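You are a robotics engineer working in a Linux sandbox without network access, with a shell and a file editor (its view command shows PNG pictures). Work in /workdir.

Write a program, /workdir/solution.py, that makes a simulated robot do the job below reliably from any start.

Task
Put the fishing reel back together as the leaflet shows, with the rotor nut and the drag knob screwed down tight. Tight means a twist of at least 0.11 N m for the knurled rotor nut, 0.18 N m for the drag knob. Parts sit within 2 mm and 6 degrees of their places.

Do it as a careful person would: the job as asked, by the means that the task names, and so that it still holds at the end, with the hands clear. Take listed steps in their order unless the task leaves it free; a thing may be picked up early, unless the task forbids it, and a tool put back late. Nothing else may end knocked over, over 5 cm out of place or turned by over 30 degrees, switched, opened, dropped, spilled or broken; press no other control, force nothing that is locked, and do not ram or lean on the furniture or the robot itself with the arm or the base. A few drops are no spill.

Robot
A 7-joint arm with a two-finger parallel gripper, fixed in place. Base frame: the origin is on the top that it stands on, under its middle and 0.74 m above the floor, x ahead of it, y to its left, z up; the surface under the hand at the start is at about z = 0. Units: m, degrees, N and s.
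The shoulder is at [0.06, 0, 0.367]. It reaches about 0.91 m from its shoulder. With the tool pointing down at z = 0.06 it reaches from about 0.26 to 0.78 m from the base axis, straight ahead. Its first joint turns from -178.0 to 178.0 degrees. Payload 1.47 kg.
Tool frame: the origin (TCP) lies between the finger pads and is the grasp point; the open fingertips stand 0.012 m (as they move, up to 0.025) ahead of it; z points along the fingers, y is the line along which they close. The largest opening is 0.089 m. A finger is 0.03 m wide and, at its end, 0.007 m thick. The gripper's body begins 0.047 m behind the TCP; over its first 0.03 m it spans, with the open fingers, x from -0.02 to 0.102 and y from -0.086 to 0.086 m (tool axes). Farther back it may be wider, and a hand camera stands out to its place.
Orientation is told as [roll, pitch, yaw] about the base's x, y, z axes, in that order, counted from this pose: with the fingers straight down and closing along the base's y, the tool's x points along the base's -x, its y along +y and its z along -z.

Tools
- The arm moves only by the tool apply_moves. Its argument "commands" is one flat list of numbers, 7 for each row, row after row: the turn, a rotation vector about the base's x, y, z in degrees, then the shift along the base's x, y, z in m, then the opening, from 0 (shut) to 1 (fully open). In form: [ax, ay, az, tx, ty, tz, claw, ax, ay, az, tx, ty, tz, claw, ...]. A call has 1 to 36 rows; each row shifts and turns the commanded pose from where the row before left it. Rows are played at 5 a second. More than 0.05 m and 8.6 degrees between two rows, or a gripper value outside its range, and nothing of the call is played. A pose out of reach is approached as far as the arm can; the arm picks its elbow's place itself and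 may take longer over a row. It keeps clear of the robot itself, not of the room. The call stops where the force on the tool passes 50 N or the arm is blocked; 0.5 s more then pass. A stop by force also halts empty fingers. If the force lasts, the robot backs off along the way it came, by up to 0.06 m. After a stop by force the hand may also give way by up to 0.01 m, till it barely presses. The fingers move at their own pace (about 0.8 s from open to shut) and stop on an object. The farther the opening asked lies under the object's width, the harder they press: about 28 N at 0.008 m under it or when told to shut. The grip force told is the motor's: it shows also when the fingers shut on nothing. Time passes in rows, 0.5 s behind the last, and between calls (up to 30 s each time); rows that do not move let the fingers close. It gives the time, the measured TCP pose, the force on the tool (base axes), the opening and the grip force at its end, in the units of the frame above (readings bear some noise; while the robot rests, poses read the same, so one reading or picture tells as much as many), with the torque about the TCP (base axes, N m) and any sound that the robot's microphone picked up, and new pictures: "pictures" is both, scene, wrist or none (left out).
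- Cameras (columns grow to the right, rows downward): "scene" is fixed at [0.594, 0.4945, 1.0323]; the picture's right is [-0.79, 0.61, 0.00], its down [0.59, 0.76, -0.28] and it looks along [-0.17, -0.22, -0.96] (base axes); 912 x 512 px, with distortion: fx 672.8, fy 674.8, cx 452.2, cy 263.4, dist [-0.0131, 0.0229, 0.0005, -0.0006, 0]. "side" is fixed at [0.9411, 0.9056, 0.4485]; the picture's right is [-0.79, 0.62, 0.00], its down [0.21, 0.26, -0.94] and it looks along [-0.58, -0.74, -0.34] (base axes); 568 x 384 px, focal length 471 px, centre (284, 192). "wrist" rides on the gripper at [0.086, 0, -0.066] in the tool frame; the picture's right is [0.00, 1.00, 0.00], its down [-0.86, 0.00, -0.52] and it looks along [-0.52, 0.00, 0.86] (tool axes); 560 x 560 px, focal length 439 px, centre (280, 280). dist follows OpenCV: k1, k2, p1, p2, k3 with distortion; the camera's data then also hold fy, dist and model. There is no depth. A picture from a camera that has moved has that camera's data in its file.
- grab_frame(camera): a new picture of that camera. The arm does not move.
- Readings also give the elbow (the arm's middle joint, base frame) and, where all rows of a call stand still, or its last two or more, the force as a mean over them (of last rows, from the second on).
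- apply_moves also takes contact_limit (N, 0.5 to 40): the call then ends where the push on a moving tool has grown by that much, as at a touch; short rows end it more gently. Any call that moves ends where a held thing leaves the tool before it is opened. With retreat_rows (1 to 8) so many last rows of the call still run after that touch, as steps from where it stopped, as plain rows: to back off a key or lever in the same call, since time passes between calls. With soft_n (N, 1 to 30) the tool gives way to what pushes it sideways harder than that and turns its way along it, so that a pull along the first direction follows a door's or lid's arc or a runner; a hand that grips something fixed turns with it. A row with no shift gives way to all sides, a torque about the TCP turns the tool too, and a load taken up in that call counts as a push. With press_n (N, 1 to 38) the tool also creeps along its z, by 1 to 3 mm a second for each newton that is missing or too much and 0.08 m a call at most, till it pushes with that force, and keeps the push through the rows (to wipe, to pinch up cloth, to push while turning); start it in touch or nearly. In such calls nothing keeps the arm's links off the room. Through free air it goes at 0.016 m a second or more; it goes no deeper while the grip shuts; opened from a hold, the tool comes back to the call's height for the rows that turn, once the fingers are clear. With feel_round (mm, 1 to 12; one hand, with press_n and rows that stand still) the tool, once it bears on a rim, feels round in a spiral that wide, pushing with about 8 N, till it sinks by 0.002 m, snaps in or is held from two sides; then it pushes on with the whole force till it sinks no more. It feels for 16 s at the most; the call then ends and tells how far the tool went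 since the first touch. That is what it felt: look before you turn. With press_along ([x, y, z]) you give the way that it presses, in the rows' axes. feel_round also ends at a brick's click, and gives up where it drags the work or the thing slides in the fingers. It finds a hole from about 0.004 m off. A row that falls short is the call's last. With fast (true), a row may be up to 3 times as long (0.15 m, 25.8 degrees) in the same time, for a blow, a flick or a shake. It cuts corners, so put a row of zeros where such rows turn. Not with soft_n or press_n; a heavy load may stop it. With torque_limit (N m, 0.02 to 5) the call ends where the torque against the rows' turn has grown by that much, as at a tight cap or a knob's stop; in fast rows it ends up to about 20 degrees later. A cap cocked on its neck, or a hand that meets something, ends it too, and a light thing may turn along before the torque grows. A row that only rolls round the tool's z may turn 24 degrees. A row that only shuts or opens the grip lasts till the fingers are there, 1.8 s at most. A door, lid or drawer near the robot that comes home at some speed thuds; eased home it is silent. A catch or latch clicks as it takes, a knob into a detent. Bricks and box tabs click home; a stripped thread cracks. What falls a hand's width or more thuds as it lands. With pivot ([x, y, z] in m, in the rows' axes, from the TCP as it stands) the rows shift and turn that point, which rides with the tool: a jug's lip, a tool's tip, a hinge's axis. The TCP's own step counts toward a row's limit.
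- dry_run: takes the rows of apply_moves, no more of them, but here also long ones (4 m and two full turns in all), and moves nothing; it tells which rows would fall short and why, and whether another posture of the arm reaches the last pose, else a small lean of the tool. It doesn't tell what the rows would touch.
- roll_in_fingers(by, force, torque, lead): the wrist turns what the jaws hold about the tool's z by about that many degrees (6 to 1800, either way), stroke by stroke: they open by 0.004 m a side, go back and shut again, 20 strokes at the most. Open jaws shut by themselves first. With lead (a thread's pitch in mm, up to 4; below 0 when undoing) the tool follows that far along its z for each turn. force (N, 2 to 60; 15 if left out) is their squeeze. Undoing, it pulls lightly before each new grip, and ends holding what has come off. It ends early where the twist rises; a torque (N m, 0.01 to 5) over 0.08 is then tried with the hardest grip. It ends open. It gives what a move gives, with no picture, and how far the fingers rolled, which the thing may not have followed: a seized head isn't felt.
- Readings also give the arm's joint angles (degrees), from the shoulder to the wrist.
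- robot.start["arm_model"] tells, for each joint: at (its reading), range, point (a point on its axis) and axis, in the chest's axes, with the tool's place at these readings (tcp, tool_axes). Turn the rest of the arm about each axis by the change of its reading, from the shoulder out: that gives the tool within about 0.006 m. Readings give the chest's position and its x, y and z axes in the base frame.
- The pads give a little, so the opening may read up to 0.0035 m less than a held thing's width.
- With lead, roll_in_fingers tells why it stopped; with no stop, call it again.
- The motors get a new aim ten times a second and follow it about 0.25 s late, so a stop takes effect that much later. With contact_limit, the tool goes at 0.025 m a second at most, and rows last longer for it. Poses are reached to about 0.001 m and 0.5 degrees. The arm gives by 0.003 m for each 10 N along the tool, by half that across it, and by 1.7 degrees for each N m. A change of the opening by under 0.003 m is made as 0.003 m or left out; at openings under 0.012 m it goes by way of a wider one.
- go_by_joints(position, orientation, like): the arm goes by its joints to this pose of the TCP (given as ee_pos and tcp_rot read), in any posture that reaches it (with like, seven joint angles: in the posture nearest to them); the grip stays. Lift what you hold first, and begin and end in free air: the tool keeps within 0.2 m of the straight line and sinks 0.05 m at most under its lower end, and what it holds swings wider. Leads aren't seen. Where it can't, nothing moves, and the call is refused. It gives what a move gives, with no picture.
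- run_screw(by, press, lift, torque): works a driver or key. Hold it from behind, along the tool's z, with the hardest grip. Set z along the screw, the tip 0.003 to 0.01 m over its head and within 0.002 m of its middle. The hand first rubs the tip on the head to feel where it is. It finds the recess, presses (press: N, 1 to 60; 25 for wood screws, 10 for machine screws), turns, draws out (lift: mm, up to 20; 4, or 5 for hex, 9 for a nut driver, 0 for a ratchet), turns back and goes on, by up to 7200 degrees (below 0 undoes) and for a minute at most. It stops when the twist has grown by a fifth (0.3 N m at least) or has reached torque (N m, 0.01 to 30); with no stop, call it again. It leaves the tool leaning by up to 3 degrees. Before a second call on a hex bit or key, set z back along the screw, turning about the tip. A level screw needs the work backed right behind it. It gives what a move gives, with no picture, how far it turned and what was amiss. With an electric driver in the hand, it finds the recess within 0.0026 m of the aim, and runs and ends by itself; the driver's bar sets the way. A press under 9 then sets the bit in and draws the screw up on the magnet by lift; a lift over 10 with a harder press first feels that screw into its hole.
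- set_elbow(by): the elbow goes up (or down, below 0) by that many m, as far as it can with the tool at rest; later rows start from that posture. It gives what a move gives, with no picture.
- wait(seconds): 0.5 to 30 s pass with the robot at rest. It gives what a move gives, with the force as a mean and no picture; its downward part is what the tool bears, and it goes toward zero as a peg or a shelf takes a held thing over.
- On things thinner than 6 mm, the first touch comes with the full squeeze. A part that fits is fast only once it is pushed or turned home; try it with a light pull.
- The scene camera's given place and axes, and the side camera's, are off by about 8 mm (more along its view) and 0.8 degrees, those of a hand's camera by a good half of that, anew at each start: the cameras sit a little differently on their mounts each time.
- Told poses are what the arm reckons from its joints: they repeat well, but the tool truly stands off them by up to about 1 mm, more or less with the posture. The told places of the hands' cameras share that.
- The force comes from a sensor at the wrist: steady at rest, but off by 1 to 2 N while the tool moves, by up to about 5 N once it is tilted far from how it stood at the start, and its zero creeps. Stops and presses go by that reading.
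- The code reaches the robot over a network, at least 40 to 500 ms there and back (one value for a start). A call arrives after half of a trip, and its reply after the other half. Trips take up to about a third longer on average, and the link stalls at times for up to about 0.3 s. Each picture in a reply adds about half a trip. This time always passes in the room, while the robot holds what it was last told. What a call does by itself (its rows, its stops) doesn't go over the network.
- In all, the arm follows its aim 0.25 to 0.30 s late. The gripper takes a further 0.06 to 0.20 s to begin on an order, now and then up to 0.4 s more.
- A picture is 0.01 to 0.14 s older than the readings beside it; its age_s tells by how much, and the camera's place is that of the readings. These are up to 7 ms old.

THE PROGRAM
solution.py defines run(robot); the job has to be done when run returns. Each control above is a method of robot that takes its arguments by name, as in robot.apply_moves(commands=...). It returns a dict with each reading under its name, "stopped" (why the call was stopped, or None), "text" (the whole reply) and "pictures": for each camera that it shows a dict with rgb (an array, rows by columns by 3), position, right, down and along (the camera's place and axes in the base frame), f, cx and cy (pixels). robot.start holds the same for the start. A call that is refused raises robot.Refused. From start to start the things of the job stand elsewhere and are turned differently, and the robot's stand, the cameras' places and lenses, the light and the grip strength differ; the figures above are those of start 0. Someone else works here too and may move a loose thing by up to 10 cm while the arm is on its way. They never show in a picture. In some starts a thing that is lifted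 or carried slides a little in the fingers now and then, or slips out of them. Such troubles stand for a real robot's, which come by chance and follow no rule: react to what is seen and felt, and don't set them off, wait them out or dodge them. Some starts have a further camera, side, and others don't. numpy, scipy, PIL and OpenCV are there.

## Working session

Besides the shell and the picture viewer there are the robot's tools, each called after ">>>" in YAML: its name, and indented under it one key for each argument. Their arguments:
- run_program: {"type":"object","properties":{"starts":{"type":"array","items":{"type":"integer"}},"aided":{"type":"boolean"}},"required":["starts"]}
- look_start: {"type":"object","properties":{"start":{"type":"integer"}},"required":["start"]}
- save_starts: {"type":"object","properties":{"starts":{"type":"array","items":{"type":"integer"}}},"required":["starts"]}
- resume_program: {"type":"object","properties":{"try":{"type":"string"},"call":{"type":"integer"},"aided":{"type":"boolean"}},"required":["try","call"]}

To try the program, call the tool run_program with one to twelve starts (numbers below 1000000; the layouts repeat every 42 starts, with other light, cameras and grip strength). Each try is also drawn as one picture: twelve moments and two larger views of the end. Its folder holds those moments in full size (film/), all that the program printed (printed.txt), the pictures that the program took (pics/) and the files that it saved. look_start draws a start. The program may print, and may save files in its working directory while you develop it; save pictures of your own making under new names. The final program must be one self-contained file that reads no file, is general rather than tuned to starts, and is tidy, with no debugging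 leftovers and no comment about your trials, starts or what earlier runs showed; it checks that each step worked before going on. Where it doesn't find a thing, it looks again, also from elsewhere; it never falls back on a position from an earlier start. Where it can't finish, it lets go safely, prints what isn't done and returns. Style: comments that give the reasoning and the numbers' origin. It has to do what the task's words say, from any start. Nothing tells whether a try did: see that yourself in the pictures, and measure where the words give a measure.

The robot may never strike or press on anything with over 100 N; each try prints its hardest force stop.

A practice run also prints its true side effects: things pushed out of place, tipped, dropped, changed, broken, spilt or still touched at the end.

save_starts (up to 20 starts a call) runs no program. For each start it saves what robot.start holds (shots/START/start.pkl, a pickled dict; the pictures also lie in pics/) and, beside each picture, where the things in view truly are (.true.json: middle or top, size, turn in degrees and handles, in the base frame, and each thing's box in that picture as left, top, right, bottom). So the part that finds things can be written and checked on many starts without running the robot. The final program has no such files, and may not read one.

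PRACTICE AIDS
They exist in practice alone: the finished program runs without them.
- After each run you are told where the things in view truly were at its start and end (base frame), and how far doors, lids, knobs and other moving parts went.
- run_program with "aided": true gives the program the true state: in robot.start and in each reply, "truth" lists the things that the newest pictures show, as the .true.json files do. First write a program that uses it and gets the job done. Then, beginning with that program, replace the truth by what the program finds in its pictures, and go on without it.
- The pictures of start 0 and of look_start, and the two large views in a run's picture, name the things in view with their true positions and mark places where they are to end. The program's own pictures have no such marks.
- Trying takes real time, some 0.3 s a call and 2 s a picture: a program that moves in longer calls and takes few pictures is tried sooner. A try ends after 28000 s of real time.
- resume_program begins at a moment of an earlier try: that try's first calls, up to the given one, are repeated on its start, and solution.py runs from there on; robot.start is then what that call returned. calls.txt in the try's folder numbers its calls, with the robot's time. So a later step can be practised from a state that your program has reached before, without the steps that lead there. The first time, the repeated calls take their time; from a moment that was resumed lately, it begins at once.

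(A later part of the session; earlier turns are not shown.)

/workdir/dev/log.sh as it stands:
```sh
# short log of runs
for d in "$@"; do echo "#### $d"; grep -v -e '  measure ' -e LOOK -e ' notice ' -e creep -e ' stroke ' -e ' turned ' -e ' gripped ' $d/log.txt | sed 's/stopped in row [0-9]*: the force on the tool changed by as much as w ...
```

```bash
cd /workdir && W=160 sh dev/log.sh runs/039_start189 | sed -n '/===== click gear/,/===== fiber/p' | head -50; ls runs/039_start189/pics | head -50; grep LOOK runs/039_start189/log.txt | cut -c1-80
```

```text
 253.7 ===== click gear
 253.7 plan click gear <222.4 387.9 -0.0 y0.0> <222.4 387.9 26.6 y-120.0 lean 0.0> 0 [-0 -0 1] True False
 266.8 down click gear None <222.0 388.7 26.6 y-119.7 lean 0.0> <222.0 388.5 26.6 y-120.0 lean 0.0> [-0.1 -0.1 -0.1]
 268.5 !!! TROUBLE the fingers missed the click gear <222.2 388.6 25.7 y-119.7 lean 0.1> 0.0085
   TEXT time_s: 268.5 | ee_pos: [0.2222, 0.3886, 0.0257] | tcp_rot: [0.0, 0.1, -119.7] | force: [-0.3, 0.0, -0.1] | mean force: [-0.08, -0.22, -0.05] | torque: 
 272.4 hunt click gear [222.4 387.9 -4.673e-13] 0.32
 289.5 examined click gear 2 0.8801 <292.7 356.3 -0.1 y-0.0> [292.7 356.3 3.87]
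 289.5 plan click gear <292.7 356.3 0.0 y-0.0> <292.7 356.3 26.6 y-120.0 lean 0.0> 0 [-0 -0 1] True False
 305.2 down click gear None <292.6 356.1 26.8 y-119.4 lean 0.1> <292.7 356.3 26.6 y-120.0 lean 0.0> [0 -0.1 0.1]
 315.3 in hand click gear 0 -> [0.4 0 0.1] [0 0 -0]
 321.2 slid click gear 5 None <209.7 514.7 116.4 y11.5 tilt 0.2> <209.7 514.7 116.5 y11.1> [-0.2 -1 2.3] 0.0204
 326.0 on shaft click gear [0.69 0.62 0.44 0.4 0.35] 0.8049 0.6869 <209.9 514.7 116.0 y11.1>
 326.0 ===== spool
 326.0 plan spool <225.1 747.8 -0.0 y-0.0> <224.5 745.6 39.9 y-105.0 lean 16.0> 0 [-0.07134 -0.2662 0.9613] True False
 339.1 down spool None <225.3 745.4 39.1 y-104.9 lean 15.7> <225.4 745.9 39.9 y-105.0 lean 16.0> [-0.1 -0.4 -0.2]
 350.4 in hand spool 0 -> [-1.8 -0 3.4] [-0 -2.9 0]
 358.0 slid spool 5 TOUCHe now lies on the row's line, as far along as the <209.5 515.2 113.8 y-3.7 tilt 0.2> <209.7 514.7 112.0 y-3.9> [-0.6 0 -1] 0.0568
 362.3 on shaft spool [0.88 0.83 0.59 0.54 0.53] 0.7827 0.8819 <209.8 514.8 100.7 y-3.9>
 362.3 ===== fibre washer
 362.3 plan fibre washer <253.5 275.1 18.0 y61.7> <253.5 275.1 39.8 y-193.3 lean 0.0> 0 [-0 -0 1] True False
 376.4 down fibre washer None <253.0 275.3 39.4 y-193.0 lean 0.0> <253.2 275.4 39.8 y-193.3 lean 0.0> [0.1 -0.3 0.2]
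 387.7 in hand fibre washer 0 -> [0.1 0 0.1] [-0 -0 0]
 391.5 slid fibre washer 5 None <210.1 515.1 150.3 y146.4 tilt 0.2> <209.7 514.7 151.0 y146.1> [0.1 -0.4 1] 0.0241
 395.8 on shaft fibre washer [0.71 0.52 0.56 0.4 0.29] 0.475 0.7055 <209.6 514.8 134.5 y146.1>
 395.8 ===== steel washer
 395.8 plan steel washer <228.6 229.6 18.0 y61.7> <228.6 229.6 39.8 y-193.3 lean 0.0> 0 [-0 -0 1] True False
 409.4 down steel washer None <228.4 229.6 39.8 y-193.1 lean 0.3> <228.4 229.8 39.8 y-193.3 lean 0.0> [0.1 -0.3 0.2]
 421.3 in hand steel washer 0 -> [0.5 -0.2 0.1] [-0 -0 -0]
 425.2 slid steel washer 5 None <209.7 514.4 149.7 y146.4 tilt 0.2> <209.7 514.7 150.5 y146.1> [0.2 -0.2 0.8] 0.0231
 429.3 on shaft steel washer [0.88 0.74 0.61 0.35 0.3] 0.7343 0.8828 <209.8 514.7 138.2 y146.1>
 429.3 ===== drag knob
 429.3 plan drag knob <310.6 542.1 -0.0 y-49.8> <310.6 542.1 25.8 y-109.8 lean 0.0> 0 [-0 -0 1] True False
 441.4 down drag knob None <310.3 543.3 25.5 y-109.5 lean 0.1> <310.4 543.4 25.8 y-109.8 lean 0.0> [0 -0.3 0.4]
 450.8 in hand drag knob 0 -> [0.6 -0 0.2] [-0 0 -0.3]
 455.5 slid drag knob 5 TOUCHe now lies on the row's line, as far along as the  <210.2 515.7 145.4 y-48.4 tilt 0.2> <209.7 514.7 145.0 y-48.9> [0.3 0.8 0.6] 0.0
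 459.5 on shaft drag knob [0.86 0.62 0.47 0.42] 0.7219 0.8552 <209.9 515.2 145.1 y-47.7>
 705.6 held drag knob 0.7354 0.1398
 709.9 on shaft drag knob [0.93 0.7 0.53 0.37 0.35] 0.6026 0.9264 <210.2 514.3 140.2 y145.6>
 712.6 END real 976.7 cpu 39.29
NoneType: None
000_scene.json
000_scene.png
000_side.json
000_side.png
000_wrist.json
000_wrist.png
002_wrist.json
002_wrist.png
005_wrist.json
005_wrist.png
008_wrist.json
008_wrist.png
011_wrist.json
011_wrist.png
013_wrist.json
013_wrist.png
016_wrist.json
016_wrist.png
018_wrist.json
018_wrist.png
022_wrist.json
022_wrist.png
030_wrist.json
030_wrist.png
036_wrist.json
036_wrist.png
039_wrist.json
039_wrist.png
047_wrist.json
047_wrist.png
053_wrist.json
053_wrist.png
122_wrist.json
122_wrist.png
125_wrist.json
125_wrist.png
133_wrist.json
133_wrist.png
135_wrist.json
135_wrist.png
138_wrist.json
138_wrist.png
140_wrist.json
140_wrist.png
147_wrist.json
147_wrist.png
153_wrist.json
153_wrist.png
155_wrist.json
155_wrist.png
   4.8 LOOK 0 <257.6 404.6 400.0 y-116.2 lean 30.0> [62 -26 2 142 1 34 -1]
  10.2 LOOK 1 <204.3 567.2 243.4 y-106.1 lean 0.1> [68 27 9 95 -4 58 5]
  15.6 LOOK 2 <231.1 470.3 243.9 y-226.4 lean 0.1> [76 11 -7 118 2 51 115]
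  24.1 LOOK 3 <131.7 500.7 244.1 y13.8 lean 0.1> [65 13 18 116 -5 52 -108]
  26.9 LOOK 4 <209.9 514.4 179.7 y-6.3 lean 0.2> [65 24 10 112 -5 45 -96]
  31.8 LOOK 5 <210.2 514.7 179.5 y-106.4 lean 0.3> [80 23 -7 112 4 45 -3]
  36.7 LOOK 6 <210.7 514.0 179.4 y-206.4 lean 0.3> [95 25 -24 112 14 46 90]
  54.6 LOOK 7 <363.2 418.5 146.7 y-208.9 lean 0.2> [78 26 -25 117 17 40 71]
  74.8 LOOK 8 <210.1 514.8 217.6 y-4.0 lean 0.1> [57 21 19 110 -9 51 -96]
  87.8 LOOK 9 <209.8 514.8 188.5 y-4.0 lean 0.1> [56 24 19 111 -11 47 -95]
  95.7 LOOK 10 <115.1 620.3 137.5 y-89.9 lean 0.2> [82 42 3 88 -3 49 -4]
 112.3 LOOK 11 <209.2 514.5 196.3 y-108.6 lean 0.1> [76 22 -2 112 1 47 2]
 123.5 LOOK 12 <209.8 515.0 201.1 y-109.1 lean 0.0> [76 21 -3 111 1 48 2]
 253.7 LOOK 13 <209.9 514.4 200.9 y-205.7 lean 0.1> [95 23 -23 111 12 48 91]
 259.5 LOOK 14 <222.3 388.1 136.2 y-119.7 lean 0.1> [78 12 -11 139 4 29 4]
 276.6 LOOK 15 <223.7 391.0 222.0 y-112.5 lean 19.8> [77 -9 -10 153 -6 15 4]
 283.0 LOOK 16 <283.8 341.2 118.6 y-122.7 lean 19.7> [55 11 5 157 14 -8 -12]
 289.5 LOOK 17 <269.5 357.2 117.3 y-2.6 lean 0.2> [37 15 21 141 -12 26 -110]
 298.0 LOOK 18 <292.4 355.9 136.9 y-119.4 lean 0.1> [54 12 3 138 -1 30 -3]
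 315.3 LOOK 19 <209.6 514.2 193.7 y-108.5 lean 0.2> [67 22 8 112 -4 47 5]
 326.0 LOOK 20 <208.9 514.1 201.0 y-108.5 lean 0.2> [66 21 8 111 -4 48 5]
 331.8 LOOK 21 <216.7 716.0 145.2 y-104.9 lean 15.8> [74 54 5 71 -8 39 7]
 350.4 LOOK 22 <208.7 511.9 225.7 y-108.7 lean 15.8> [66 11 8 127 -6 26 7]
 362.3 LOOK 23 <208.0 510.6 199.9 y-108.7 lean 18.9> [66 13 8 131 -8 17 9]
 369.1 LOOK 24 <252.9 275.5 150.0 y-193.0 lean 0.2> [57 -4 -2 156 -0 28 68]
 387.7 LOOK 25 <209.6 514.6 191.4 y-108.6 lean 0.3> [58 23 18 111 -10 47 9]
 395.8 LOOK 26 <209.5 514.5 201.0 y-108.6 lean 0.2> [57 22 18 111 -9 48 9]
 402.2 LOOK 27 <228.2 230.0 149.8 y-193.1 lean 0.3> [45 -14 10 166 4 28 64]
 421.3 LOOK 28 <209.3 514.4 191.4 y-108.6 lean 0.2> [48 25 28 111 -16 48 13]
 429.3 LOOK 29 <209.5 514.2 200.8 y-108.6 lean 0.2> [47 24 29 111 -15 49 13]
 434.1 LOOK 30 <310.4 542.0 135.7 y-109.5 lean 0.1> [46 41 23 96 -20 48 7]
 450.8 LOOK 31 <209.6 514.3 199.3 y-108.1 lean 0.1> [48 24 28 111 -15 49 12]
 459.5 LOOK 32 <209.4 514.1 199.1 y-108.1 lean 0.2> [48 24 28 111 -15 48 12]
 709.9 LOOK 33 <209.6 514.6 199.9 y-217.4 lean 0.2> [65 22 9 111 -5 48 115]
```

```bash
cd /workdir && python3 - <<'EOF'
import glob
from PIL import Image
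fs=sorted(glob.glob('runs/039_start189/pics/*_wrist.png'))[1:]
print(len(fs))
ims=[Image.open(fs[i]).crop((130,130,430,430)).resize((450,450)) for i in (13,20,23,33)]
m=Image.new('RGB',(900,900))
for k,im in enumerate(ims): m.paste(im,((k%2)*450,(k//2)*450))
m.save('dev/m.png')
EOF
```

```text
34
```

View /workdir/dev/m.png

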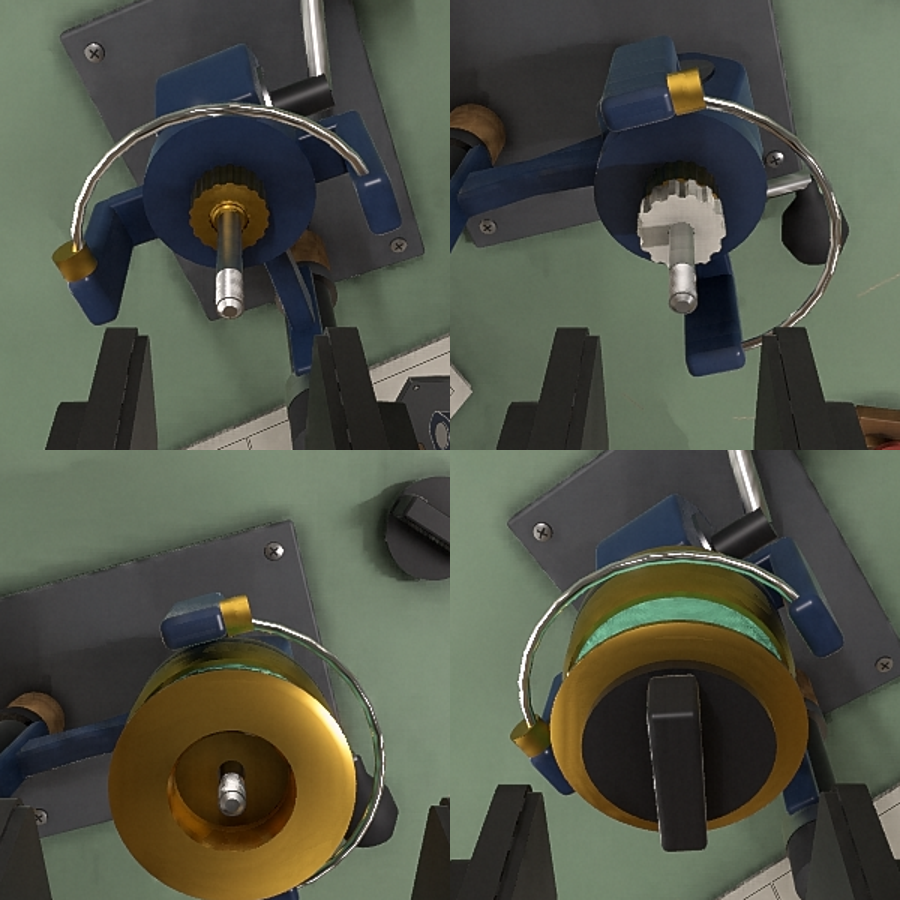

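```bash
cd /workdir; cat src/10_geom.py src/20_things.py
```

```text
import functools
import heapq
import itertools

import cv2
import numpy as np
from scipy import ndimage
from scipy.spatial.transform import Rotation

MM = 1e-3
UP = np.array([0.0, 0.0, 1.0])
NOTHING = np.zeros((0, 3))
CROSS = np.array([(0, 0, 0), (1, 0, 0), (-1, 0, 0), (0, 1, 0), (0, -1, 0)])     # a point and four round it


# ------------------------------------------------------------------ frames

def turn(rotvec):
    """Rotation matrix of a rotation vector in radians."""
    return cv2.Rodrigues(np.asarray(rotvec, float))[0]


def rotvec_of(R):
    return Rotation.from_matrix(R).as_rotvec()


def about_z(degrees):
    return turn(UP * np.radians(degrees))


def about_y(degrees):
    return turn([0.0, np.radians(degrees), 0.0])


def wrap(degrees):
    return (degrees + 180.0) % 360.0 - 180.0


def heading(v):
    return float(np.degrees(np.arctan2(v[1], v[0])))


def norm(v):
    return float(np.linalg.norm(v))


class Pose:
    """A frame: its origin p and its axes, the columns of R."""

    def __init__(self, p=(0.0, 0.0, 0.0), R=None):
        self.p = np.array(p, float)
        self.R = np.eye(3) if R is None else np.array(R, float)

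    def __matmul__(self, other):
        return Pose(self.out(other.p), self.R @ other.R)

    def inverse(self):
        return Pose(-self.R.T @ self.p, self.R.T)

    def out(self, local):
        return np.asarray(local) @ self.R.T + self.p

    def into(self, points):
        return (np.asarray(points) - self.p) @ self.R

    def shifted(self, by):
        return Pose(self.p + by, self.R)

    def turned(self, R, about):
        """This frame turned by R about one of its own points."""
        pivot = self.out(about)
        return Pose(pivot + R @ (self.p - pivot), R @ self.R)

    def raised(self, by):
        return self.shifted(UP * by)

    def at_height(self, z):
        return self.raised(z - self.p[2])

    @property
    def yaw(self):
        return heading(self.R[:, 0])

    @property
    def tilt(self):
        """Angle between the frame's z and the vertical, in degrees."""
        return float(np.degrees(np.arccos(np.clip(self.R[2, 2], -1.0, 1.0))))


def upright(p, yaw=0.0):
    return Pose(p, about_z(yaw))


# ------------------------------------------------------------------ solids
# Things are modelled as a few tubes and blocks, given in mm in the thing's
# own frame. One model serves three ends: which colour a ray meets, where the
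# edges lie in a picture, and how far the hand stays away.

def slab(origin, way, low, high):
    """Stretch (t0, t1) of the rays origin + t * way between two parallel planes."""
    way = np.where(np.abs(way) < 1e-9, 1e-9, way)
    a, b = (low - origin) / way, (high - origin) / way
    return np.minimum(a, b), np.maximum(a, b)


class Tube:
    """An upright cylinder, perhaps bored. sharp names its usable edges:
    t(op rim), b(ottom rim), h(ole's mouth), u(nderside's mouth), s(ides against the background)."""

    def __init__(self, diameter, z0, z1, colour, sharp='', bore=0.0, at=(0.0, 0.0)):
        self.r, self.bore = diameter * MM / 2, bore * MM / 2
        self.z0, self.z1 = z0 * MM, z1 * MM
        self.at = np.array(at, float) * MM
        self.colour, self.sharp = colour, sharp

    def within(self, eye, ways, radius):
        o, d = eye[:2] - self.at, ways[:, :2]
        a, b = (d * d).sum(1) + 1e-12, d @ o
        square = b * b - a * (o @ o - radius ** 2)
        root = np.sqrt(np.maximum(square, 0.0))
        return np.where(square > 0, (-b - root) / a, np.inf), np.where(square > 0, (-b + root) / a, -np.inf)

    def hit(self, eye, ways):
        """Where each ray first meets the solid (inf where it misses)."""
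        t0, t1 = self.within(eye, ways, self.r)
        z0, z1 = slab(eye[2], ways[:, 2], self.z0, self.z1)
        t0, t1 = np.maximum(t0, z0), np.minimum(t1, z1)
        if self.bore:
            h0, h1 = self.within(eye, ways, self.bore)
            t0 = np.where((t0 >= h0) & (t0 < h1), h1, t0)
        return np.where((t0 < t1) & (t0 > 0), t0, np.inf)

    def edges(self, eye):
        """Points on the usable edges and the edges' directions there."""
        points, ways = [NOTHING], [NOTHING]
        for key, radius, z in zip('tbhu', (self.r, self.r, self.bore, self.bore), (self.z1, self.z0) * 2):
            if key in self.sharp:
                a = np.linspace(0, 2 * np.pi, int(np.clip(4 * radius / MM, 20, 64)), endpoint=False)
                points.append(np.c_[self.at + radius * np.c_[np.cos(a), np.sin(a)], np.full(len(a), z)])
                ways.append(np.c_[-np.sin(a), np.cos(a), 0 * a])
        if 's' in self.sharp:
            o = eye[:2] - self.at
            half = np.arccos(min(1.0, self.r / max(norm(o), 1e-9)))
            z = self.z0 + (self.z1 - self.z0) * np.linspace(0.15, 0.85, 10)
            for a in np.arctan2(o[1], o[0]) + np.array([-half, half]):
                points.append(np.c_[np.tile(self.at + self.r * np.array([np.cos(a), np.sin(a)]), (len(z), 1)), z])
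                ways.append(np.tile(UP, (len(z), 1)))
        return np.vstack(points), np.vstack(ways)

    def corners(self):
        a = np.radians(np.arange(0, 360, 15))
        return np.array([(*xy, z) for xy in self.at + self.r * np.c_[np.cos(a), np.sin(a)] for z in (self.z0, self.z1)])

    def distance(self, points):
        out = np.linalg.norm(points[:, :2] - self.at, axis=1) - self.r
        over = np.maximum(self.z0 - points[:, 2], points[:, 2] - self.z1)
        return np.hypot(np.maximum(out, 0), np.maximum(over, 0)) + np.minimum(np.maximum(out, over), 0)


class Block:
    """A box along the axes of frame. sharp: t(op edges), b(ottom edges), s(ide edges)."""

    def __init__(self, x, y, z, colour, sharp='', frame=Pose()):
        self.low, self.high = np.sort(np.array([x, y, z], float).T * MM, axis=0)
        self.colour, self.sharp, self.frame = colour, sharp, frame

    def hit(self, eye, ways):
        t0, t1 = slab(self.frame.into(eye), ways @ self.frame.R, self.low, self.high)
        t0, t1 = t0.max(1), t1.min(1)
        return np.where((t0 < t1) & (t0 > 0), t0, np.inf)

    def edges(self, eye):
        (x0, y0, z0), (x1, y1, z1) = self.low, self.high
        ring = [(x0, y0), (x1, y0), (x1, y1), (x0, y1), (x0, y0)]
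        lines = [((*a, z), (*b, z)) for key, z in (('t', z1), ('b', z0)) if key in self.sharp
                 for a, b in zip(ring, ring[1:])]
        lines += [((*a, z0), (*a, z1)) for a in ring[:4] if 's' in self.sharp]
        points, ways = [NOTHING], [NOTHING]
        for a, b in np.array(lines):
            part = np.linspace(0.1, 0.9, int(np.clip(norm(b - a) / (4 * MM), 4, 24)))[:, None]
            points.append(a + part * (b - a))
            ways.append(np.tile((b - a) / norm(b - a), (len(part), 1)))
        return self.frame.out(np.vstack(points)), np.vstack(ways) @ self.frame.R.T

    def corners(self):
        return self.frame.out(list(itertools.product(*zip(self.low, self.high))))

    def distance(self, points):
        points = self.frame.into(points)
        out = np.maximum(self.low - points, points - self.high)
        return np.linalg.norm(np.maximum(out, 0), axis=1) + np.minimum(out.max(1), 0)


class Rod:
    """A thin stick with round ends from a to b, or a ball. It has no usable edges."""

    def __init__(self, a, b, diameter, colour):
        self.a, self.span = np.array(a, float) * MM, np.subtract(b, a) * MM
        self.r, self.colour = diameter * MM / 2, colour

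    def hit(self, eye, ways):
        to_a = self.a - eye
        start, span = to_a - ways * (ways @ to_a)[:, None], self.span - ways * (ways @ self.span)[:, None]
        part = np.clip(-(start * span).sum(1) / ((span * span).sum(1) + 1e-12), 0, 1)[:, None]
        depth = self.r ** 2 - ((start + part * span) ** 2).sum(1)
        t = ((to_a + part * self.span) * ways).sum(1) - np.sqrt(np.maximum(depth, 0))
        return np.where((depth > 0) & (t > 0), t, np.inf)

    def edges(self, eye):
        return NOTHING, NOTHING

    def corners(self):
        return np.array([end + way * self.r for end in (self.a, self.a + self.span) for way in (*np.eye(3), *-np.eye(3))])

    def distance(self, points):
        part = np.clip((points - self.a) @ self.span / (self.span @ self.span + 1e-12), 0, 1)
        return np.linalg.norm(points - self.a - part[:, None] * self.span, axis=1) - self.r


class Model:
    """A thing's solids, the colour that gives it away, a ball round it (its middle's
    height and its radius, mm) and the turn after which it looks the same (0: round)."""

    def __init__(self, name, colour, middle, radius, period, solids):
        self.name, self.colour, self.period, self.solids = name, colour, period, solids
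        self.middle, self.radius = np.array(middle, float) * MM, radius * MM
        self.corners = np.vstack([solid.corners() for solid in solids])

    def period_at(self, pose):
        """The turn about the vertical after which it looks the same, lying like this."""
        return self.period if abs(pose.R[2, 2]) > 0.999 else 360


def first_hit(things, eye, ways):
    """How far each unit ray goes to the nearest of things, a list of (model, pose), and the colour there."""
    nearest, colour = np.full(len(ways), np.inf), np.full(len(ways), '', 'U5')
    for model, pose in things:
        to_middle = pose.out(model.middle) - eye
        if not (np.linalg.norm(np.cross(ways, to_middle), axis=1) < model.radius).any():
            continue
        local_eye, local_ways = pose.into(eye), ways @ pose.R
        for solid in model.solids:
            t = solid.hit(local_eye, local_ways)
            colour[t < nearest] = solid.colour
            nearest = np.minimum(nearest, t)
    return nearest, colour


def gaps(things, centres, radii=0.0):
    """How far each of some balls is from things, up to 0.03 m; centres may have any shape."""
    least = np.full(np.shape(centres)[:-1], 0.03) + radii
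    for model, pose in things:
        local = pose.into(centres)
        near = np.linalg.norm(local - model.middle, axis=-1) < model.radius + least
        if near.any():
            least[near] = np.minimum(least[near], np.min([s.distance(local[near]) for s in model.solids], axis=0))
    return least - radii


def gap(things, centres, radii=0.0):
    return gaps(things, centres, radii).min()


# ------------------------------------------------------------------ the things
# Sizes are measured from close pictures. A part's origin is the middle of its
# underside. The reel's is the foot of its shaft, with x pointing away from the
# rod stub; the rotor's x points to its bail, so that, as the leaflet's view
# from above shows, its place has the reel's own heading.

REEL = Model('reel', 'blue', (-35, -10, 60), 135, 360, [
    Block((-111.2, 40.7), (-54.7, 54.7), (0, 7.3), 'plate', 'tb'),
    Block((-26, 26), (-15, 15), (34, 86), 'blue'),                # gear case
    Block((-76, -24), (-4.5, 4.5), (60, 74), 'blue'),             # leg
    Block((-76, -69), (-6.5, 6.5), (36, 98), 'blue'),             # foot
    Tube(41.9, 84, 91.7, 'blue', 't'),                            # neck, the rotor's seat
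    Tube(10, 91.7, 116, 'gold', 's'),                             # threaded sleeve
    Tube(6, 116, 152.5, '', 's'),                                 # shaft
    Tube(3.4, 152.5, 154.2, '', 't'),                             # the flat of its chamfered tip
    Tube(25, 7.3, 30, 'wood', at=(-87.8, 0)),                     # rod stub
    Tube(25, 30, 126, 'black', at=(-87.8, 0)),
    Rod((0, -17, 58), (0, -33, 58), 12, 'black'),                 # crank
    Rod((0, -33, 58), (40, -46, 34), 6, ''),
    Rod((40, -64, 34), (40, -68, 34), 27, 'black')])

BAIL = [(38 * np.cos(a), 37 * np.sin(a), 37.5) for a in np.radians(np.linspace(-80, 70, 7))]
ROTOR = Model('rotor', 'blue', (0, 0, 21), 49, 360, [
    Tube(48, 0, 12, 'blue', 'tbhu', bore=10.5),
    Block((-7.5, 7.5), (33.4, 40.3), (0, 42), 'blue', 'ts'),
    Block((-7.5, 7.5), (-40.3, -33.4), (0, 42), 'blue', 'ts'),
    Block((-7.5, 7.5), (22, 33.4), (0, 7), 'blue'),
    Block((-7.5, 7.5), (-33.4, -22), (0, 7), 'blue'),
    Rod((10, 37, 37), (12, 37, 37), 8.5, 'gold')]                 # line roller
    + [Rod(a, b, 3, '') for a, b in zip(BAIL, BAIL[1:])])

NUT = Model('rotor nut', 'gold', (0, 0, 5.5), 12.5, 0, [Tube(20.7, 0, 11, 'gold', 'tbhus', bore=10.3)])
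GEAR = Model('click gear', 'white', (0, 0, 4), 12.5, 0, [Tube(21.4, 0, 8, 'white', 'tbhu', bore=6.4)])
SPOOL = Model('spool', 'gold', (0, 0, 22.5), 38, 0, [
    Tube(58, 0, 24, 'gold', 'bus', bore=53),                      # the hollow skirt
    Tube(53, 23, 24, 'gold', 'u', bore=6.8),
    Tube(52, 24, 42.5, '', bore=29.3),                            # the line, as green as the bench
    Tube(29.3, 24, 33.7, 'gold', 'h', bore=6.8),                  # floor of the recess
    Tube(30, 33.7, 42.5, 'gold', bore=29.2),
    Tube(57, 42.5, 45, 'gold', 'th', bore=29.3)])
FIBRE = Model('fibre washer', 'red', (0, 0, 1.5), 13, 0, [Tube(25, 0, 3, 'red', 'tbh', bore=7)])
STEEL = Model('steel washer', 'steel', (0, 0, 1.5), 13, 0, [Tube(25, 0, 3, 'steel', 'tbh', bore=7)])
KNOB = Model('drag knob', 'black', (0, 0, 11), 24, 180, [
    Tube(24, 0, 7, 'black', 'bu', bore=6),
    Tube(41.7, 7, 10.5, 'black', 'tb'),
    Block((-17.5, 17.5), (-4.8, 4.8), (10.5, 22), 'black', 'ts')])

# The washers lie on the two ribs of a loose wooden rest.
REST = Model('washer rest', 'wood', (0, 0, 9), 52, 180, [
    Block((-45, 45), (-22, 22), (0, 10), 'wood', 'tbs'),
    Block((20, 32), (-20, 20), (10, 18), ''),
    Block((-32, -20), (-20, 20), (10, 18), '')])
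RIBS = [Pose((x * MM, 0, 18 * MM)) for x in (26, -26)]

# The leaflet leans back from its lower edge (the origin) and faces along x. It is
# 420 mm wide; the model adds what its place may be off by.
LEAFLET = Model('leaflet', 'white', (-95, 0, 132), 270, 360, [
    Block((-325, 0), (-218, 218), (-3, 0), 'white', frame=Pose((0, 0, 2 * MM), about_y(54)))])
# The wall stands about 0.3 m behind that edge; it is given in the leaflet's frame.
WALL = Model('wall', '', (-300, 0, 400), 800, 360, [Block((-450, -250), (-600, 600), (0, 800), '')])
# Other things, such as an oil can, stand along the back of the bench. That strip, in the reel's frame, is kept out of.
BACK = Model('back of the bench', '', (-385, 0, 100), 950, 360, [Block((-500, -270), (-900, 900), (0, 200), '')])

# The bench, and the block that the arm stands on, with its foot and its pole.
BENCH = Model('bench', 'green', (0, 0, 0), 5000, 0, [Block((-3000, 3000), (-3000, 3000), (-100, 0), 'green')])
ON_BENCH = [(BENCH, Pose())]
STAND = Model('stand', 'black', (0, 0, 100), 700, 0, [
    Block((-165, 140), (-140, 220), (66, 104), 'black'), Tube(240, 0, 66, ''), Tube(70, 104, 700, '', at=(-110, 170))])


# Besides upright, a fallen part can lie on these faces of its hull: (tilt, heading of the
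# side that is down). A washer may lean on something. TWO_SIDED parts go on either way up.
LYING = {ROTOR: [(180, 0), (119, 180), (68, 0), (92, 160), (92, -160), (125, 45), (125, -45), (90, 90), (90, -90)],
         NUT: [(90, 0)], GEAR: [(90, 0)], SPOOL: [(90, 0), (180, 0)], KNOB: [(144, 90), (180, 0), (100, 0)],
         FIBRE: [(22, 0), (90, 0)], STEEL: [(22, 0), (90, 0)]}
TWO_SIDED = (NUT, GEAR, FIBRE, STEEL)
# Let go with less tilt than this, a part falls upright: some 10 degrees short of where its middle is over its edge.
RIGHTING = {ROTOR: 55, NUT: 50, GEAR: 55, SPOOL: 35, FIBRE: 70, STEEL: 70, KNOB: 70}
# The flat tops that it can lie on: bench, plate, washer rest, its ribs, mounted rotor, mounted spool.
LEVELS = np.array([0, 7.3, 10, 18, 104, 146.3]) * MM


class Grip:
    """A way to hold a part (mm). It is width across at the height level; the fingertips go past
    there by one of bites, best first, from slack farther apart a side. The fingers close along
    the part's y, turned by one of yaws (None: any)."""

    def __init__(self, width, level, bites, slack=5, yaws=None):
        self.width, self.level, self.slack, self.yaws = width * MM, level * MM, slack * MM, yaws
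        self.bites = np.array(bites) * MM


# The best grip comes first. The fingertips are chamfered by about 1.5 mm, so even
# the least bite leaves 3.5 mm of the part's side between the pads.
GRIPS = {
    ROTOR: [Grip(81.5, 32, (10, 5), 3.7, (0, 180)),                     # over both arms
            Grip(81.5, 14, (10, 5), 3.7, (0, 180)),
            Grip(48, 6, (6, 3), 5, (70, 90, 110, 250, 270, 290))],      # by the disc
    NUT: [Grip(20.5, 6.5, (4.5, 2, 0))],
    GEAR: [Grip(21, 4.75, (3.1, 1.7, 0.3))],
    SPOOL: [Grip(58, 32, (13,)), Grip(58, 16, (12, 6))],
    FIBRE: [Grip(25, 1.5, (4.5, 3.2, 2))],
    STEEL: [Grip(25, 1.5, (4.5, 3.2, 2))],
    KNOB: [Grip(41.3, 8.75, (6.7, 4.5, 2.3)),                           # by the rim
           Grip(10, 17.5, (5, 2), 8, (0, 180)),                         # by the bar
           Grip(24, 3.5, (3, 1))],                                      # by the boss
    REST: [Grip(44, 6, (4, 2, 0), 5, (0, 180))]}


class Seat:
    """Heights of a part's underside on the shaft (mm): where it ends, where it comes to lie
    when it is put on, and under which it slides down there by itself."""

    def __init__(self, home, landing, engaged):
        self.home, self.landing, self.engaged = home * MM, landing * MM, engaged * MM


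# In the order of the leaflet's steps 2 to 8.
SEATS = {ROTOR: Seat(92, 92, 100), NUT: Seat(104, 110, 114.5), GEAR: Seat(116.5, 116.5, 140),
         SPOOL: Seat(101.3, 101.3, 122), FIBRE: Seat(134.5, 134.5, 152.5), STEEL: Seat(137.5, 137.5, 152.5),
         KNOB: Seat(140.5, 145, 150.5)}
TIP = 0.1545            # height of the shaft's end
LET_GO = 3.5 * MM       # how far each finger goes back to let go


class Thread:
    """How a part is screwed down: the twist that the task asks and the one aimed at (N m), the pitch (mm), the
    grip, an opening that clears the part however it is turned (mm), and the step of tightening (degrees)."""

    def __init__(self, tight, firm, pitch, grip, opening, nudge):
        self.tight, self.firm, self.pitch = tight, firm, pitch * MM
        self.grip, self.opening, self.nudge = grip, opening * MM, nudge


# The nut comes to a stop soon after it bears. The knob squeezes its washers for three
# quarters of a turn first, and takes about 0.4 N m by the time it is right down.
THREADS = {NUT: Thread(0.11, 0.165, 1.0, GRIPS[NUT][0], 28, 3), KNOB: Thread(0.18, 0.43, 0.8, GRIPS[KNOB][1], 47, 8)}
```

```bash
cd /workdir && cat src/30_vision.py src/35_edges.py
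```

```text
# ------------------------------------------------------------------ pictures

# Each colour as (middle, spread) of a pixel's lightness, redness and blueness: logarithms
# against the bench's own green, which takes out the light and the camera's colour cast.
COLOURS = {
    'green': ((-0.15, 0.00, 0.00), (0.45, 0.035, 0.05)),
    'white': ((0.35, 0.16, 0.11), (0.30, 0.04, 0.05)),
    'steel': ((0.05, 0.18, 0.12), (0.50, 0.05, 0.06)),
    'plate': ((-0.62, 0.12, 0.18), (0.22, 0.04, 0.05)),
    'black': ((-1.30, 0.13, 0.14), (0.25, 0.05, 0.07)),
    'blue': ((-0.85, -0.07, 0.45), (0.45, 0.07, 0.13)),
    'gold': ((-0.60, 0.36, -0.66), (0.55, 0.10, 0.17)),
    'wood': ((-0.50, 0.43, -0.20), (0.35, 0.06, 0.07)),
    'red': ((-0.42, 0.85, 0.02), (0.35, 0.13, 0.08))}


class View:
    """A picture with its camera. mount corrects the camera's told place; screens
    are things known to stand in front of the lens, such as the fingers."""

    def __init__(self, picture, mount=Pose(), screens=()):
        self.f = np.array([picture['f'], picture.get('fy', picture['f'])], float)
        self.c = np.array([picture['cx'], picture['cy']], float) - 0.5
        rgb = np.ascontiguousarray(picture['rgb'])
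        if picture.get('dist') is not None:
            K = np.array([[self.f[0], 0, self.c[0]], [0, self.f[1], self.c[1]], [0, 0, 1]])
            rgb = cv2.undistort(rgb, K, np.array(picture['dist'], float))
        self.rgb = np.float32(rgb)
        self.size = np.array(rgb.shape[1::-1])
        axes = np.array([picture['right'], picture['down'], picture['along']]).T
        self.told = Pose(picture['position'], Rotation.from_matrix(axes).as_matrix())
        self.camera = self.told @ mount
        self.screens = list(screens)
        self.tones, self.tints = None, {}

    def remount(self, mount):
        self.camera = self.told @ mount

    def project(self, points):
        local = self.camera.into(points)
        return local[..., :2] / np.maximum(local[..., 2:], 1e-3) * self.f + self.c

    def rays(self, pixels):
        ways = np.c_[(pixels - self.c) / self.f, np.ones(len(pixels))] @ self.camera.R.T
        return ways / np.linalg.norm(ways, axis=1)[:, None]

    def on_level(self, pixel, z):
        """Where a pixel's ray comes down to height z."""
        way = self.rays(pixel[None])[0]
        return self.camera.p + way * (z - self.camera.p[2]) / min(way[2], -1e-3)

    def inside(self, pixels, border=0):
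        return ((pixels >= border) & (pixels <= self.size - 1 - border)).all(-1)

    def tint(self, colour, pixels):
        """How well these pixels fit a colour, from 0 to 1."""
        if self.tones is None:
            logs = np.log(cv2.GaussianBlur(self.rgb, (0, 0), 0.7) + 10)
            r, g, b = logs[::4, ::4].reshape(-1, 3).T
            # A cast makes the bench warmer or cooler, but leaves it 0.11 to 0.2 greener than grey.
            bench = (np.abs(g - (r + b) / 2 - 0.16) < 0.085) & (np.abs(r - b) < 0.5) & (g > 4)
            logs -= np.median([r[bench], g[bench], b[bench]], axis=1) if bench.sum() > 100 else (4.8, 5.0, 4.85)
            self.tones = np.dstack([logs.mean(2), logs[..., 0] - logs[..., 1], logs[..., 2] - logs[..., 1]])
        if colour not in self.tints:
            middle, spread = np.float32(COLOURS[colour])
            self.tints[colour] = 1 / (1 + (((self.tones - middle) / spread) ** 2).sum(2) ** 2 / 36)
        return read(self.tints[colour], pixels)


def read(image, pixels):
    return cv2.remap(image, np.float32(pixels), None, cv2.INTER_LINEAR)


def square_grid(reach, count):
    steps = np.linspace(-reach, reach, count)
    return np.stack(np.meshgrid(steps, steps), -1).reshape(-1, 2)


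# ------------------------------------------------------------------ finding things by colour

def match(view, model, pose, around, reach=0.0):
    """Slide a model up to reach from pose, keeping its height, to where the picture shows its
    colours best, and those of the things around it outside its outline. Gives (score, pose)."""
    eye, middle = view.camera.p, pose.out(model.middle)
    depth = view.camera.into(middle)[2]
    if depth < 0.03:
        return 0.0, pose
    centre, scale, count = view.project(middle), view.f[0] / depth, 36
    pixels = centre + square_grid(1.3 * (model.radius + 3 * MM) * scale, count)
    ways = view.rays(pixels)
    own, colour = first_hit([(model, pose)], eye, ways)
    other, other_colour = first_hit(around + ON_BENCH, eye, ways)
    outline = np.isfinite(own).reshape(count, count)
    rim = ndimage.binary_dilation(outline, iterations=4) & ~ndimage.binary_dilation(outline)
    free = np.isinf(first_hit(view.screens, eye, ways)[0]) & view.inside(pixels)
    body, rim = free & (own < other), free & rim.ravel()
    if body.sum() < 0.25 * outline.sum() or body.sum() < 8:
        return 0.0, pose
    shifts = square_grid(reach * scale, 11 if reach else 1)
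    total, weights = np.zeros(len(shifts)), 0.0
    for part, colours in ((body, colour), (rim, other_colour)):
        for name in set(colours[part]) - {''}:
            group = pixels[part & (colours == name)]
            total += len(group) ** 0.7 * np.log(view.tint(name, group + shifts[:, None]).mean(1) + 0.03)
            weights += len(group) ** 0.7
    best = np.argmax(total - 1e-3 * np.linalg.norm(shifts, axis=1))
    score = np.exp(total[best] / weights) * (body.sum() / outline.sum()) ** 0.25
    return float(score), pose.shifted(view.on_level(centre + shifts[best], middle[2]) - middle)


def best_match(view, model, pose, around, reach, swing=180):
    """match over the headings within swing degrees of the pose's; coarse, then fine."""
    swing = min(swing, model.period_at(pose) / 2)
    for step, span in ((15, swing), (4, min(swing, 12)), (1.5, min(swing, 3))):
        turned = [pose.turned(about_z(by), model.middle) for by in step * np.arange(-(span // step), span // step + 1)]
        score, pose = max((match(view, model, p, around, reach) for p in turned), key=lambda m: m[0])
        reach /= 2.5
        if score < 0.2:
            break
    return score, pose


def evidence(view, model, pose, around):
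    """How much better the picture's colours fit with a thing in it than without, from -1 to 1."""
    eye, middle, others = view.camera.p, pose.out(model.middle), around + view.screens + ON_BENCH
    pixels = view.project(middle) + square_grid(model.radius * view.f[0] / norm(middle - eye), 36)
    pixels = pixels[view.inside(pixels)]
    sights = [first_hit(things, eye, view.rays(pixels))[1] for things in (others + [(model, pose)], others)]
    differ = (sights[0] != sights[1]) & (sights[0] != '') & (sights[1] != '')
    fits = [sum(view.tint(name, pixels[None, differ & (sight == name)]).sum() for name in set(sight[differ])) for sight in sights]
    return (fits[0] - fits[1]) / max(1, differ.sum())


def patches(view, model, centre, reach, around, most):
    """The middles (pixels) of patches of a thing's own colour and about its size, best first, from a
    map of centre's level within reach of it. The things around must not explain a patch, but
    should explain most of what lies round it, which rules out the floor and the leaflet's drawings."""
    size = min(model.radius, 0.04)
    count = 2 * int(reach / (size / 4)) + 1
    pixels = view.project(centre + np.c_[square_grid(reach, count), np.zeros(count ** 2)])
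    inside, expected = view.inside(pixels), np.full(count ** 2, '', 'U5')
    expected[inside] = first_hit(around + view.screens + ON_BENCH, view.camera.p, view.rays(pixels[inside]))[1]
    grid, expected = pixels.reshape(count, count, 2), expected.reshape(count, count)
    explained = np.full((count, count), 0.3, np.float32)
    for name in set(expected.ravel()) - {''}:
        explained = np.where(expected == name, view.tint(name, grid), explained)
    own = view.tint(model.colour, grid) * (1 - explained)
    patch = cv2.GaussianBlur(own, (0, 0), 2) - cv2.GaussianBlur(own, (0, 0), 6)
    explained, away = cv2.GaussianBlur(explained, (0, 0), 1.5), 7 * model.radius / size
    sides = [ndimage.shift(explained, away * about_z(by)[0, :2], order=0, cval=0.3) for by in range(0, 360, 45)]
    patch *= np.minimum(1, 2 * np.sort(sides, axis=0)[2:4].mean(0) + 0.05)
    peaks = np.flatnonzero((patch == ndimage.maximum_filter(patch, 7)) & (patch > 0.015))
    return pixels[peaks[np.argsort(-patch.ravel()[peaks])[:most]]]


def search(view, model, centre, reach, around, most=5, fallen=False):
    """Likely poses of a thing within reach of centre: (score, pose), best first. It stands
    upright on the bench, unless it has fallen: then it may lie any way up on any flat top."""
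    turns = [np.eye(3)] + [about_y(tilt) @ about_z(-side) for tilt, side in (LYING[model] if fallen else ())]
    found = []
    for pixel in patches(view, model, centre, reach, around, most):
        for R, level in itertools.product(turns, LEVELS if fallen else (0.0,)):
            middle = view.on_level(pixel, level - ((model.corners - model.middle) @ R[2]).min())
            if 0 < gap(around + ON_BENCH, np.array([[*middle[:2], level + 0.5 * MM]])) < 4 * MM:
                found.append(best_match(view, model, Pose(middle - R @ model.middle, R), around, 0.5 * model.radius))
    return sorted(found, key=lambda m: -m[0])


def find_leaflet(views, reel):
    """The leaflet stands behind the rod stub: try its lower and side edges on a grid of poses
    there, for white paper just inside them and none just outside."""
    frame = LEAFLET.solids[0].frame
    edges = [((0, y), (1, 0)) for y in np.linspace(-0.2, 0.2, 15)]
    edges += [((-x, 0.21 * side), (0, side)) for x in np.linspace(0.01, 0.3, 12) for side in (-1, 1)]
    at, outward = (np.c_[part, np.zeros(len(edges))] for part in zip(*edges))
    shifts = (square_grid(0.2, 67) - (0.3, 0))
    shifts = np.c_[shifts, np.zeros(len(shifts))][shifts[:, 0] > -0.32]
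    best = (-1.0, None)
    for yaw in range(-27, 28, 2):
        turned = reel @ upright((0, 0, 0), yaw)
        inner, outer = ((turned @ frame).out(at + by * outward) + (shifts @ reel.R.T)[:, None] for by in (-0.007, 0.007))
        score = sum((view.tint('white', view.project(inner)) * view.inside(view.project(outer))
                     * (1 - view.tint('white', view.project(outer)))).mean(1) for view in views)
        if score.max() > best[0]:
            best = (score.max(), Pose(reel.out(shifts[score.argmax()]), turned.R))
    return best[1]


# ------------------------------------------------------------------ measuring things by their edges

def outline(view, model, pose, around):
    """The model's edge points that the camera should see: places, pixels and the edges' normals there."""
    eye = view.camera.p
    points, ways = map(np.vstack, zip(*(solid.edges(pose.into(eye)) for solid in model.solids)))
    points, ways = pose.out(points), ways @ pose.R.T
    far = np.linalg.norm(points - eye, axis=1)
    sights = (points - eye) / far[:, None]
    pixels = view.project(points)
    seen = view.inside(pixels, 6) & (first_hit([(model, pose)] + around + view.screens, eye, sights)[0] > far - MM)
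    points, pixels = points[seen], pixels[seen]
    along = view.project(points + 0.1 * MM * ways[seen]) - pixels
    return points, pixels, along[:, ::-1] * (1, -1) / (np.linalg.norm(along, axis=1)[:, None] + 1e-9)


def contrast(view, pixels, normals, offsets):
    """Change of colour over one pixel across the edges, at these offsets (half a pixel apart) from them.
    It is taken against the local brightness, so that dark things count too; grain alone gives about 1."""
    offsets = np.r_[offsets[0] - 0.5, offsets, offsets[-1] + 0.5]
    across = pixels[:, None] + offsets[:, None] * normals[:, None]
    along = (normals[:, ::-1] * (1, -1))[:, None]
    profile = sum(cv2.remap(view.rgb, np.float32(across + k * along), None, cv2.INTER_CUBIC,
                            borderMode=cv2.BORDER_REPLICATE) for k in (-2, -1, 0, 1, 2)) / 5
    change = np.linalg.norm(profile[:, 2:] - profile[:, :-2], axis=2)
    return change / (1.5 + 0.02 * profile.mean((1, 2))[:, None])


def snap(view, model, pose, around, reach, turns=(0,)):
    """Shift a pose by up to reach pixels, and turn it, to where its whole outline lies on edges.
    Gives (score, pose)."""
    middle = pose.out(model.middle)
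    shifts, offsets = square_grid(reach, 2 * reach + 1), np.arange(-1.5 * reach, 1.5 * reach + 0.1, 0.5)
    best = (0.0, pose)
    for by in turns:
        turned = pose.turned(about_z(by), model.middle)
        _, pixels, normals = outline(view, model, turned, around)
        if len(pixels) < 8:
            continue
        strength = np.tanh(ndimage.maximum_filter1d(contrast(view, pixels, normals, offsets), 3) / 6)
        column = np.rint(2 * (normals @ shifts.T - offsets[0])).astype(int)
        score = np.take_along_axis(strength, column, 1).mean(0) - 0.002 * np.linalg.norm(shifts, axis=1)
        if score.max() > best[0]:
            moved = view.on_level(view.project(middle) + shifts[score.argmax()], middle[2])
            best = (score.max(), turned.shifted(moved - middle))
    return best


def edge_pairs(view, model, pose, around, reach):
    """Pair the model's edge points (own frame) with the picture's edges within reach pixels; with normals and weights."""
    points, pixels, normals = outline(view, model, pose, around)
    if not len(points):
        return points, pixels, normals, np.zeros(0)
    offsets = np.arange(-reach - 0.5, reach + 0.6, 0.5)
    strength = contrast(view, pixels, normals, offsets)
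    before, here, after = strength[:, :-2], strength[:, 1:-1], strength[:, 2:]
    peaks = here * ((here >= before) & (here > after))
    pick = np.arange(len(points)), np.argmax(np.sqrt(peaks) * np.exp(-(offsets[1:-1] / reach) ** 2), axis=1)
    between = np.clip(0.5 * (before - after)[pick] / ((before - 2 * here + after)[pick] - 1e-6), -1, 1)
    found = pixels + (offsets[1:-1][pick[1]] + 0.5 * between)[:, None] * normals
    return pose.into(points), found, normals, np.clip((peaks[pick] - 1.2) / 3, 0, 1)


def fit(views, model, pose, around, play, axes=np.eye(3), starts=None, mount=None):
    """Least-squares fit of a pose to the edges in some views. play says how far it may be off along
    and about axes (mm, degrees); starts are the poses that each view by itself suggests. With mount,
    the hand camera's seat is fitted as well. Gives the pose, the share of edges met, and the mount."""
    units = np.repeat([MM, np.radians(1)], 3)
    spread = np.r_[units * play, units * np.repeat([5, 0.6], 3) * (mount is not None)] + 1e-9
    so_far, starts, misses = np.zeros(12), starts or [pose] * len(views), np.zeros(0)
    for view in views if mount else ():
        view.remount(mount)
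    for reach in (5, 3, 2, 1.5):
        pairs = [edge_pairs(view, model, start, around, reach) for view, start in zip(views, starts)]
        weights = np.concatenate([pair[3] for pair in pairs])
        if len(weights) < 8:
            return pose, 0.0, mount
        for tolerance in (4 * reach, reach / 2, reach / 4, reach / 4):
            middle, rows, misses = pose.out(model.middle), [], []
            for view, (own, found, normals, _) in zip(views, pairs):
                points = pose.out(own)
                local = view.camera.into(points)
                slope = normals * view.f / local[:, 2:]
                slope = np.c_[slope, -(slope * local[:, :2]).sum(1) / local[:, 2]]
                outer = slope @ view.camera.R.T
                rows.append(np.c_[outer @ axes, np.cross(points - middle, outer) @ axes, -slope, np.cross(slope, local)])
                misses.append(((found - view.project(points)) * normals).sum(1))
            rows, misses = np.vstack(rows) * spread, np.concatenate(misses)
            trust = weights / (1 + (misses / tolerance) ** 2)
            step = np.linalg.solve(rows.T * trust @ rows + np.eye(12), rows.T @ (trust * misses) - so_far)
            so_far += step
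            step = step * spread
            pose = pose.turned(turn(axes @ step[3:6]), model.middle).shifted(axes @ step[:3])
            if mount is not None:
                mount = mount @ Pose(step[6:9], turn(step[9:]))
                for view in views:
                    view.remount(mount)
        starts = [pose] * len(views)
    return pose, float(np.mean((np.abs(misses) < 1) & (weights > 0.3))), mount


def merit(views, model, pose, around, share):
    """How sure a fit is: the mean of the colours' score and the share of edges met. A thing
    that is there gives 0.7 to 1, a shadow or another thing 0.55 at most."""
    return (np.mean([match(view, model, pose, around)[0] for view in views]) + share) / 2


def measure(view, model, pose, around, reach):
    """Shift and turn a thing, on its level, to where one picture shows it: (merit, pose).
    Glare can fool the colours, so the edges are also tried from the given pose."""
    period, found = model.period_at(pose), []
    turns = np.arange(-90, 90, 4) if period == 180 else np.arange(-6, 7, 2) if period else (0,)
    for start in (pose, best_match(view, model, pose, around, reach, swing=12)[1]):
        start = snap(view, model, start, around, 6, turns)[1]
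        fitted, share, _ = fit([view], model, start, around, (4, 4, 0, 0, 0, 4 * bool(period)))
        found.append((merit([view], model, fitted, around, share), fitted))
    return max(found, key=lambda m: m[0])


def locate(views, model, guess, around):
    """The pose of a fallen thing from pictures taken from different sides: (merit, pose).
    It lies as the guess has it, or else leans on something, at any height."""
    starts = [measure(view, model, guess, around, 0.015)[1] for view in views]
    pose, share, _ = fit(views, model, starts[-1], around, (5, 5, 0.3, 0, 0, 6 * bool(model.period_at(guess))), starts=starts)
    found = [(merit(views, model, pose, around, share), pose)]
    snaps = [snap(view, model, Pose(start.p, pose.R), around, 4) for view, start in zip(views, starts)]
    for step, axis in itertools.product((14, 7), np.eye(3)):
        tipped = [[snap(view, model, start.turned(turn(axis * np.radians(by)), model.middle), around, 4)
                   for view, (_, start) in zip(views, snaps)] for by in (-step, step)]
        snaps = max([snaps] + tipped, key=lambda pair: sum(score for score, _ in pair))
    pose, share, _ = fit(views, model, snaps[-1][1], around, (8,) * 6, starts=[start for _, start in snaps])
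    found.append((merit(views, model, pose, around, share) - 0.04, pose))
    return max(found, key=lambda m: m[0])


def in_hand(view, model, pose, around, tool):
    """The pose of a part between the pads. One picture tells little along its line of sight, so that is settled
    by what is likely: the part lies about as it was taken (the more the hand leant, the farther the pads may have
    pushed it along), or else it has slid, more likely down than up, and tipped. Far slides are tried last."""
    astray, axes = min(1.4, 0.3 + 0.04 * (180 - tool.tilt)), about_z(heading(tool.R[:, 1]) - 90)      # mm
    for slides in (itertools.product((0,), np.arange(-6, 13, 1.5), (0, -3, 3, -7, 7, -12, 12)),
                   itertools.product(range(-12, 13, 2), range(-8, 17, 2), range(-20, 21, 5))):
        tries = []
        for along, down, tip in slides:
            guess = pose.turned(turn(tool.R[:, 1] * np.radians(tip)), model.middle).shifted(axes @ (along, 0, -down) * MM)
            score, snapped = snap(view, model, snap(view, model, guess, around, int(1 + 12 * astray))[1], around, 2)
            slid = bool(along or down or tip)
            doubt = 0.04 * slid + 0.02 * (down < 0) + 0.004 * abs(tip) + 0.003 * (norm(snapped.p - guess.p) / MM / astray) ** 2
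            tries.append((score - doubt, slid, guess, snapped))
        _, slid, guess, snapped = max(tries, key=lambda t: t[0])
        play = (astray, 0.15, 1.5 if slid else 0.15, 0, slid, bool(model.period))
        seen, share, _ = fit([view], model, guess, around, play, axes, [snapped])
        if share > 0.45:
            return seen
    return pose
```

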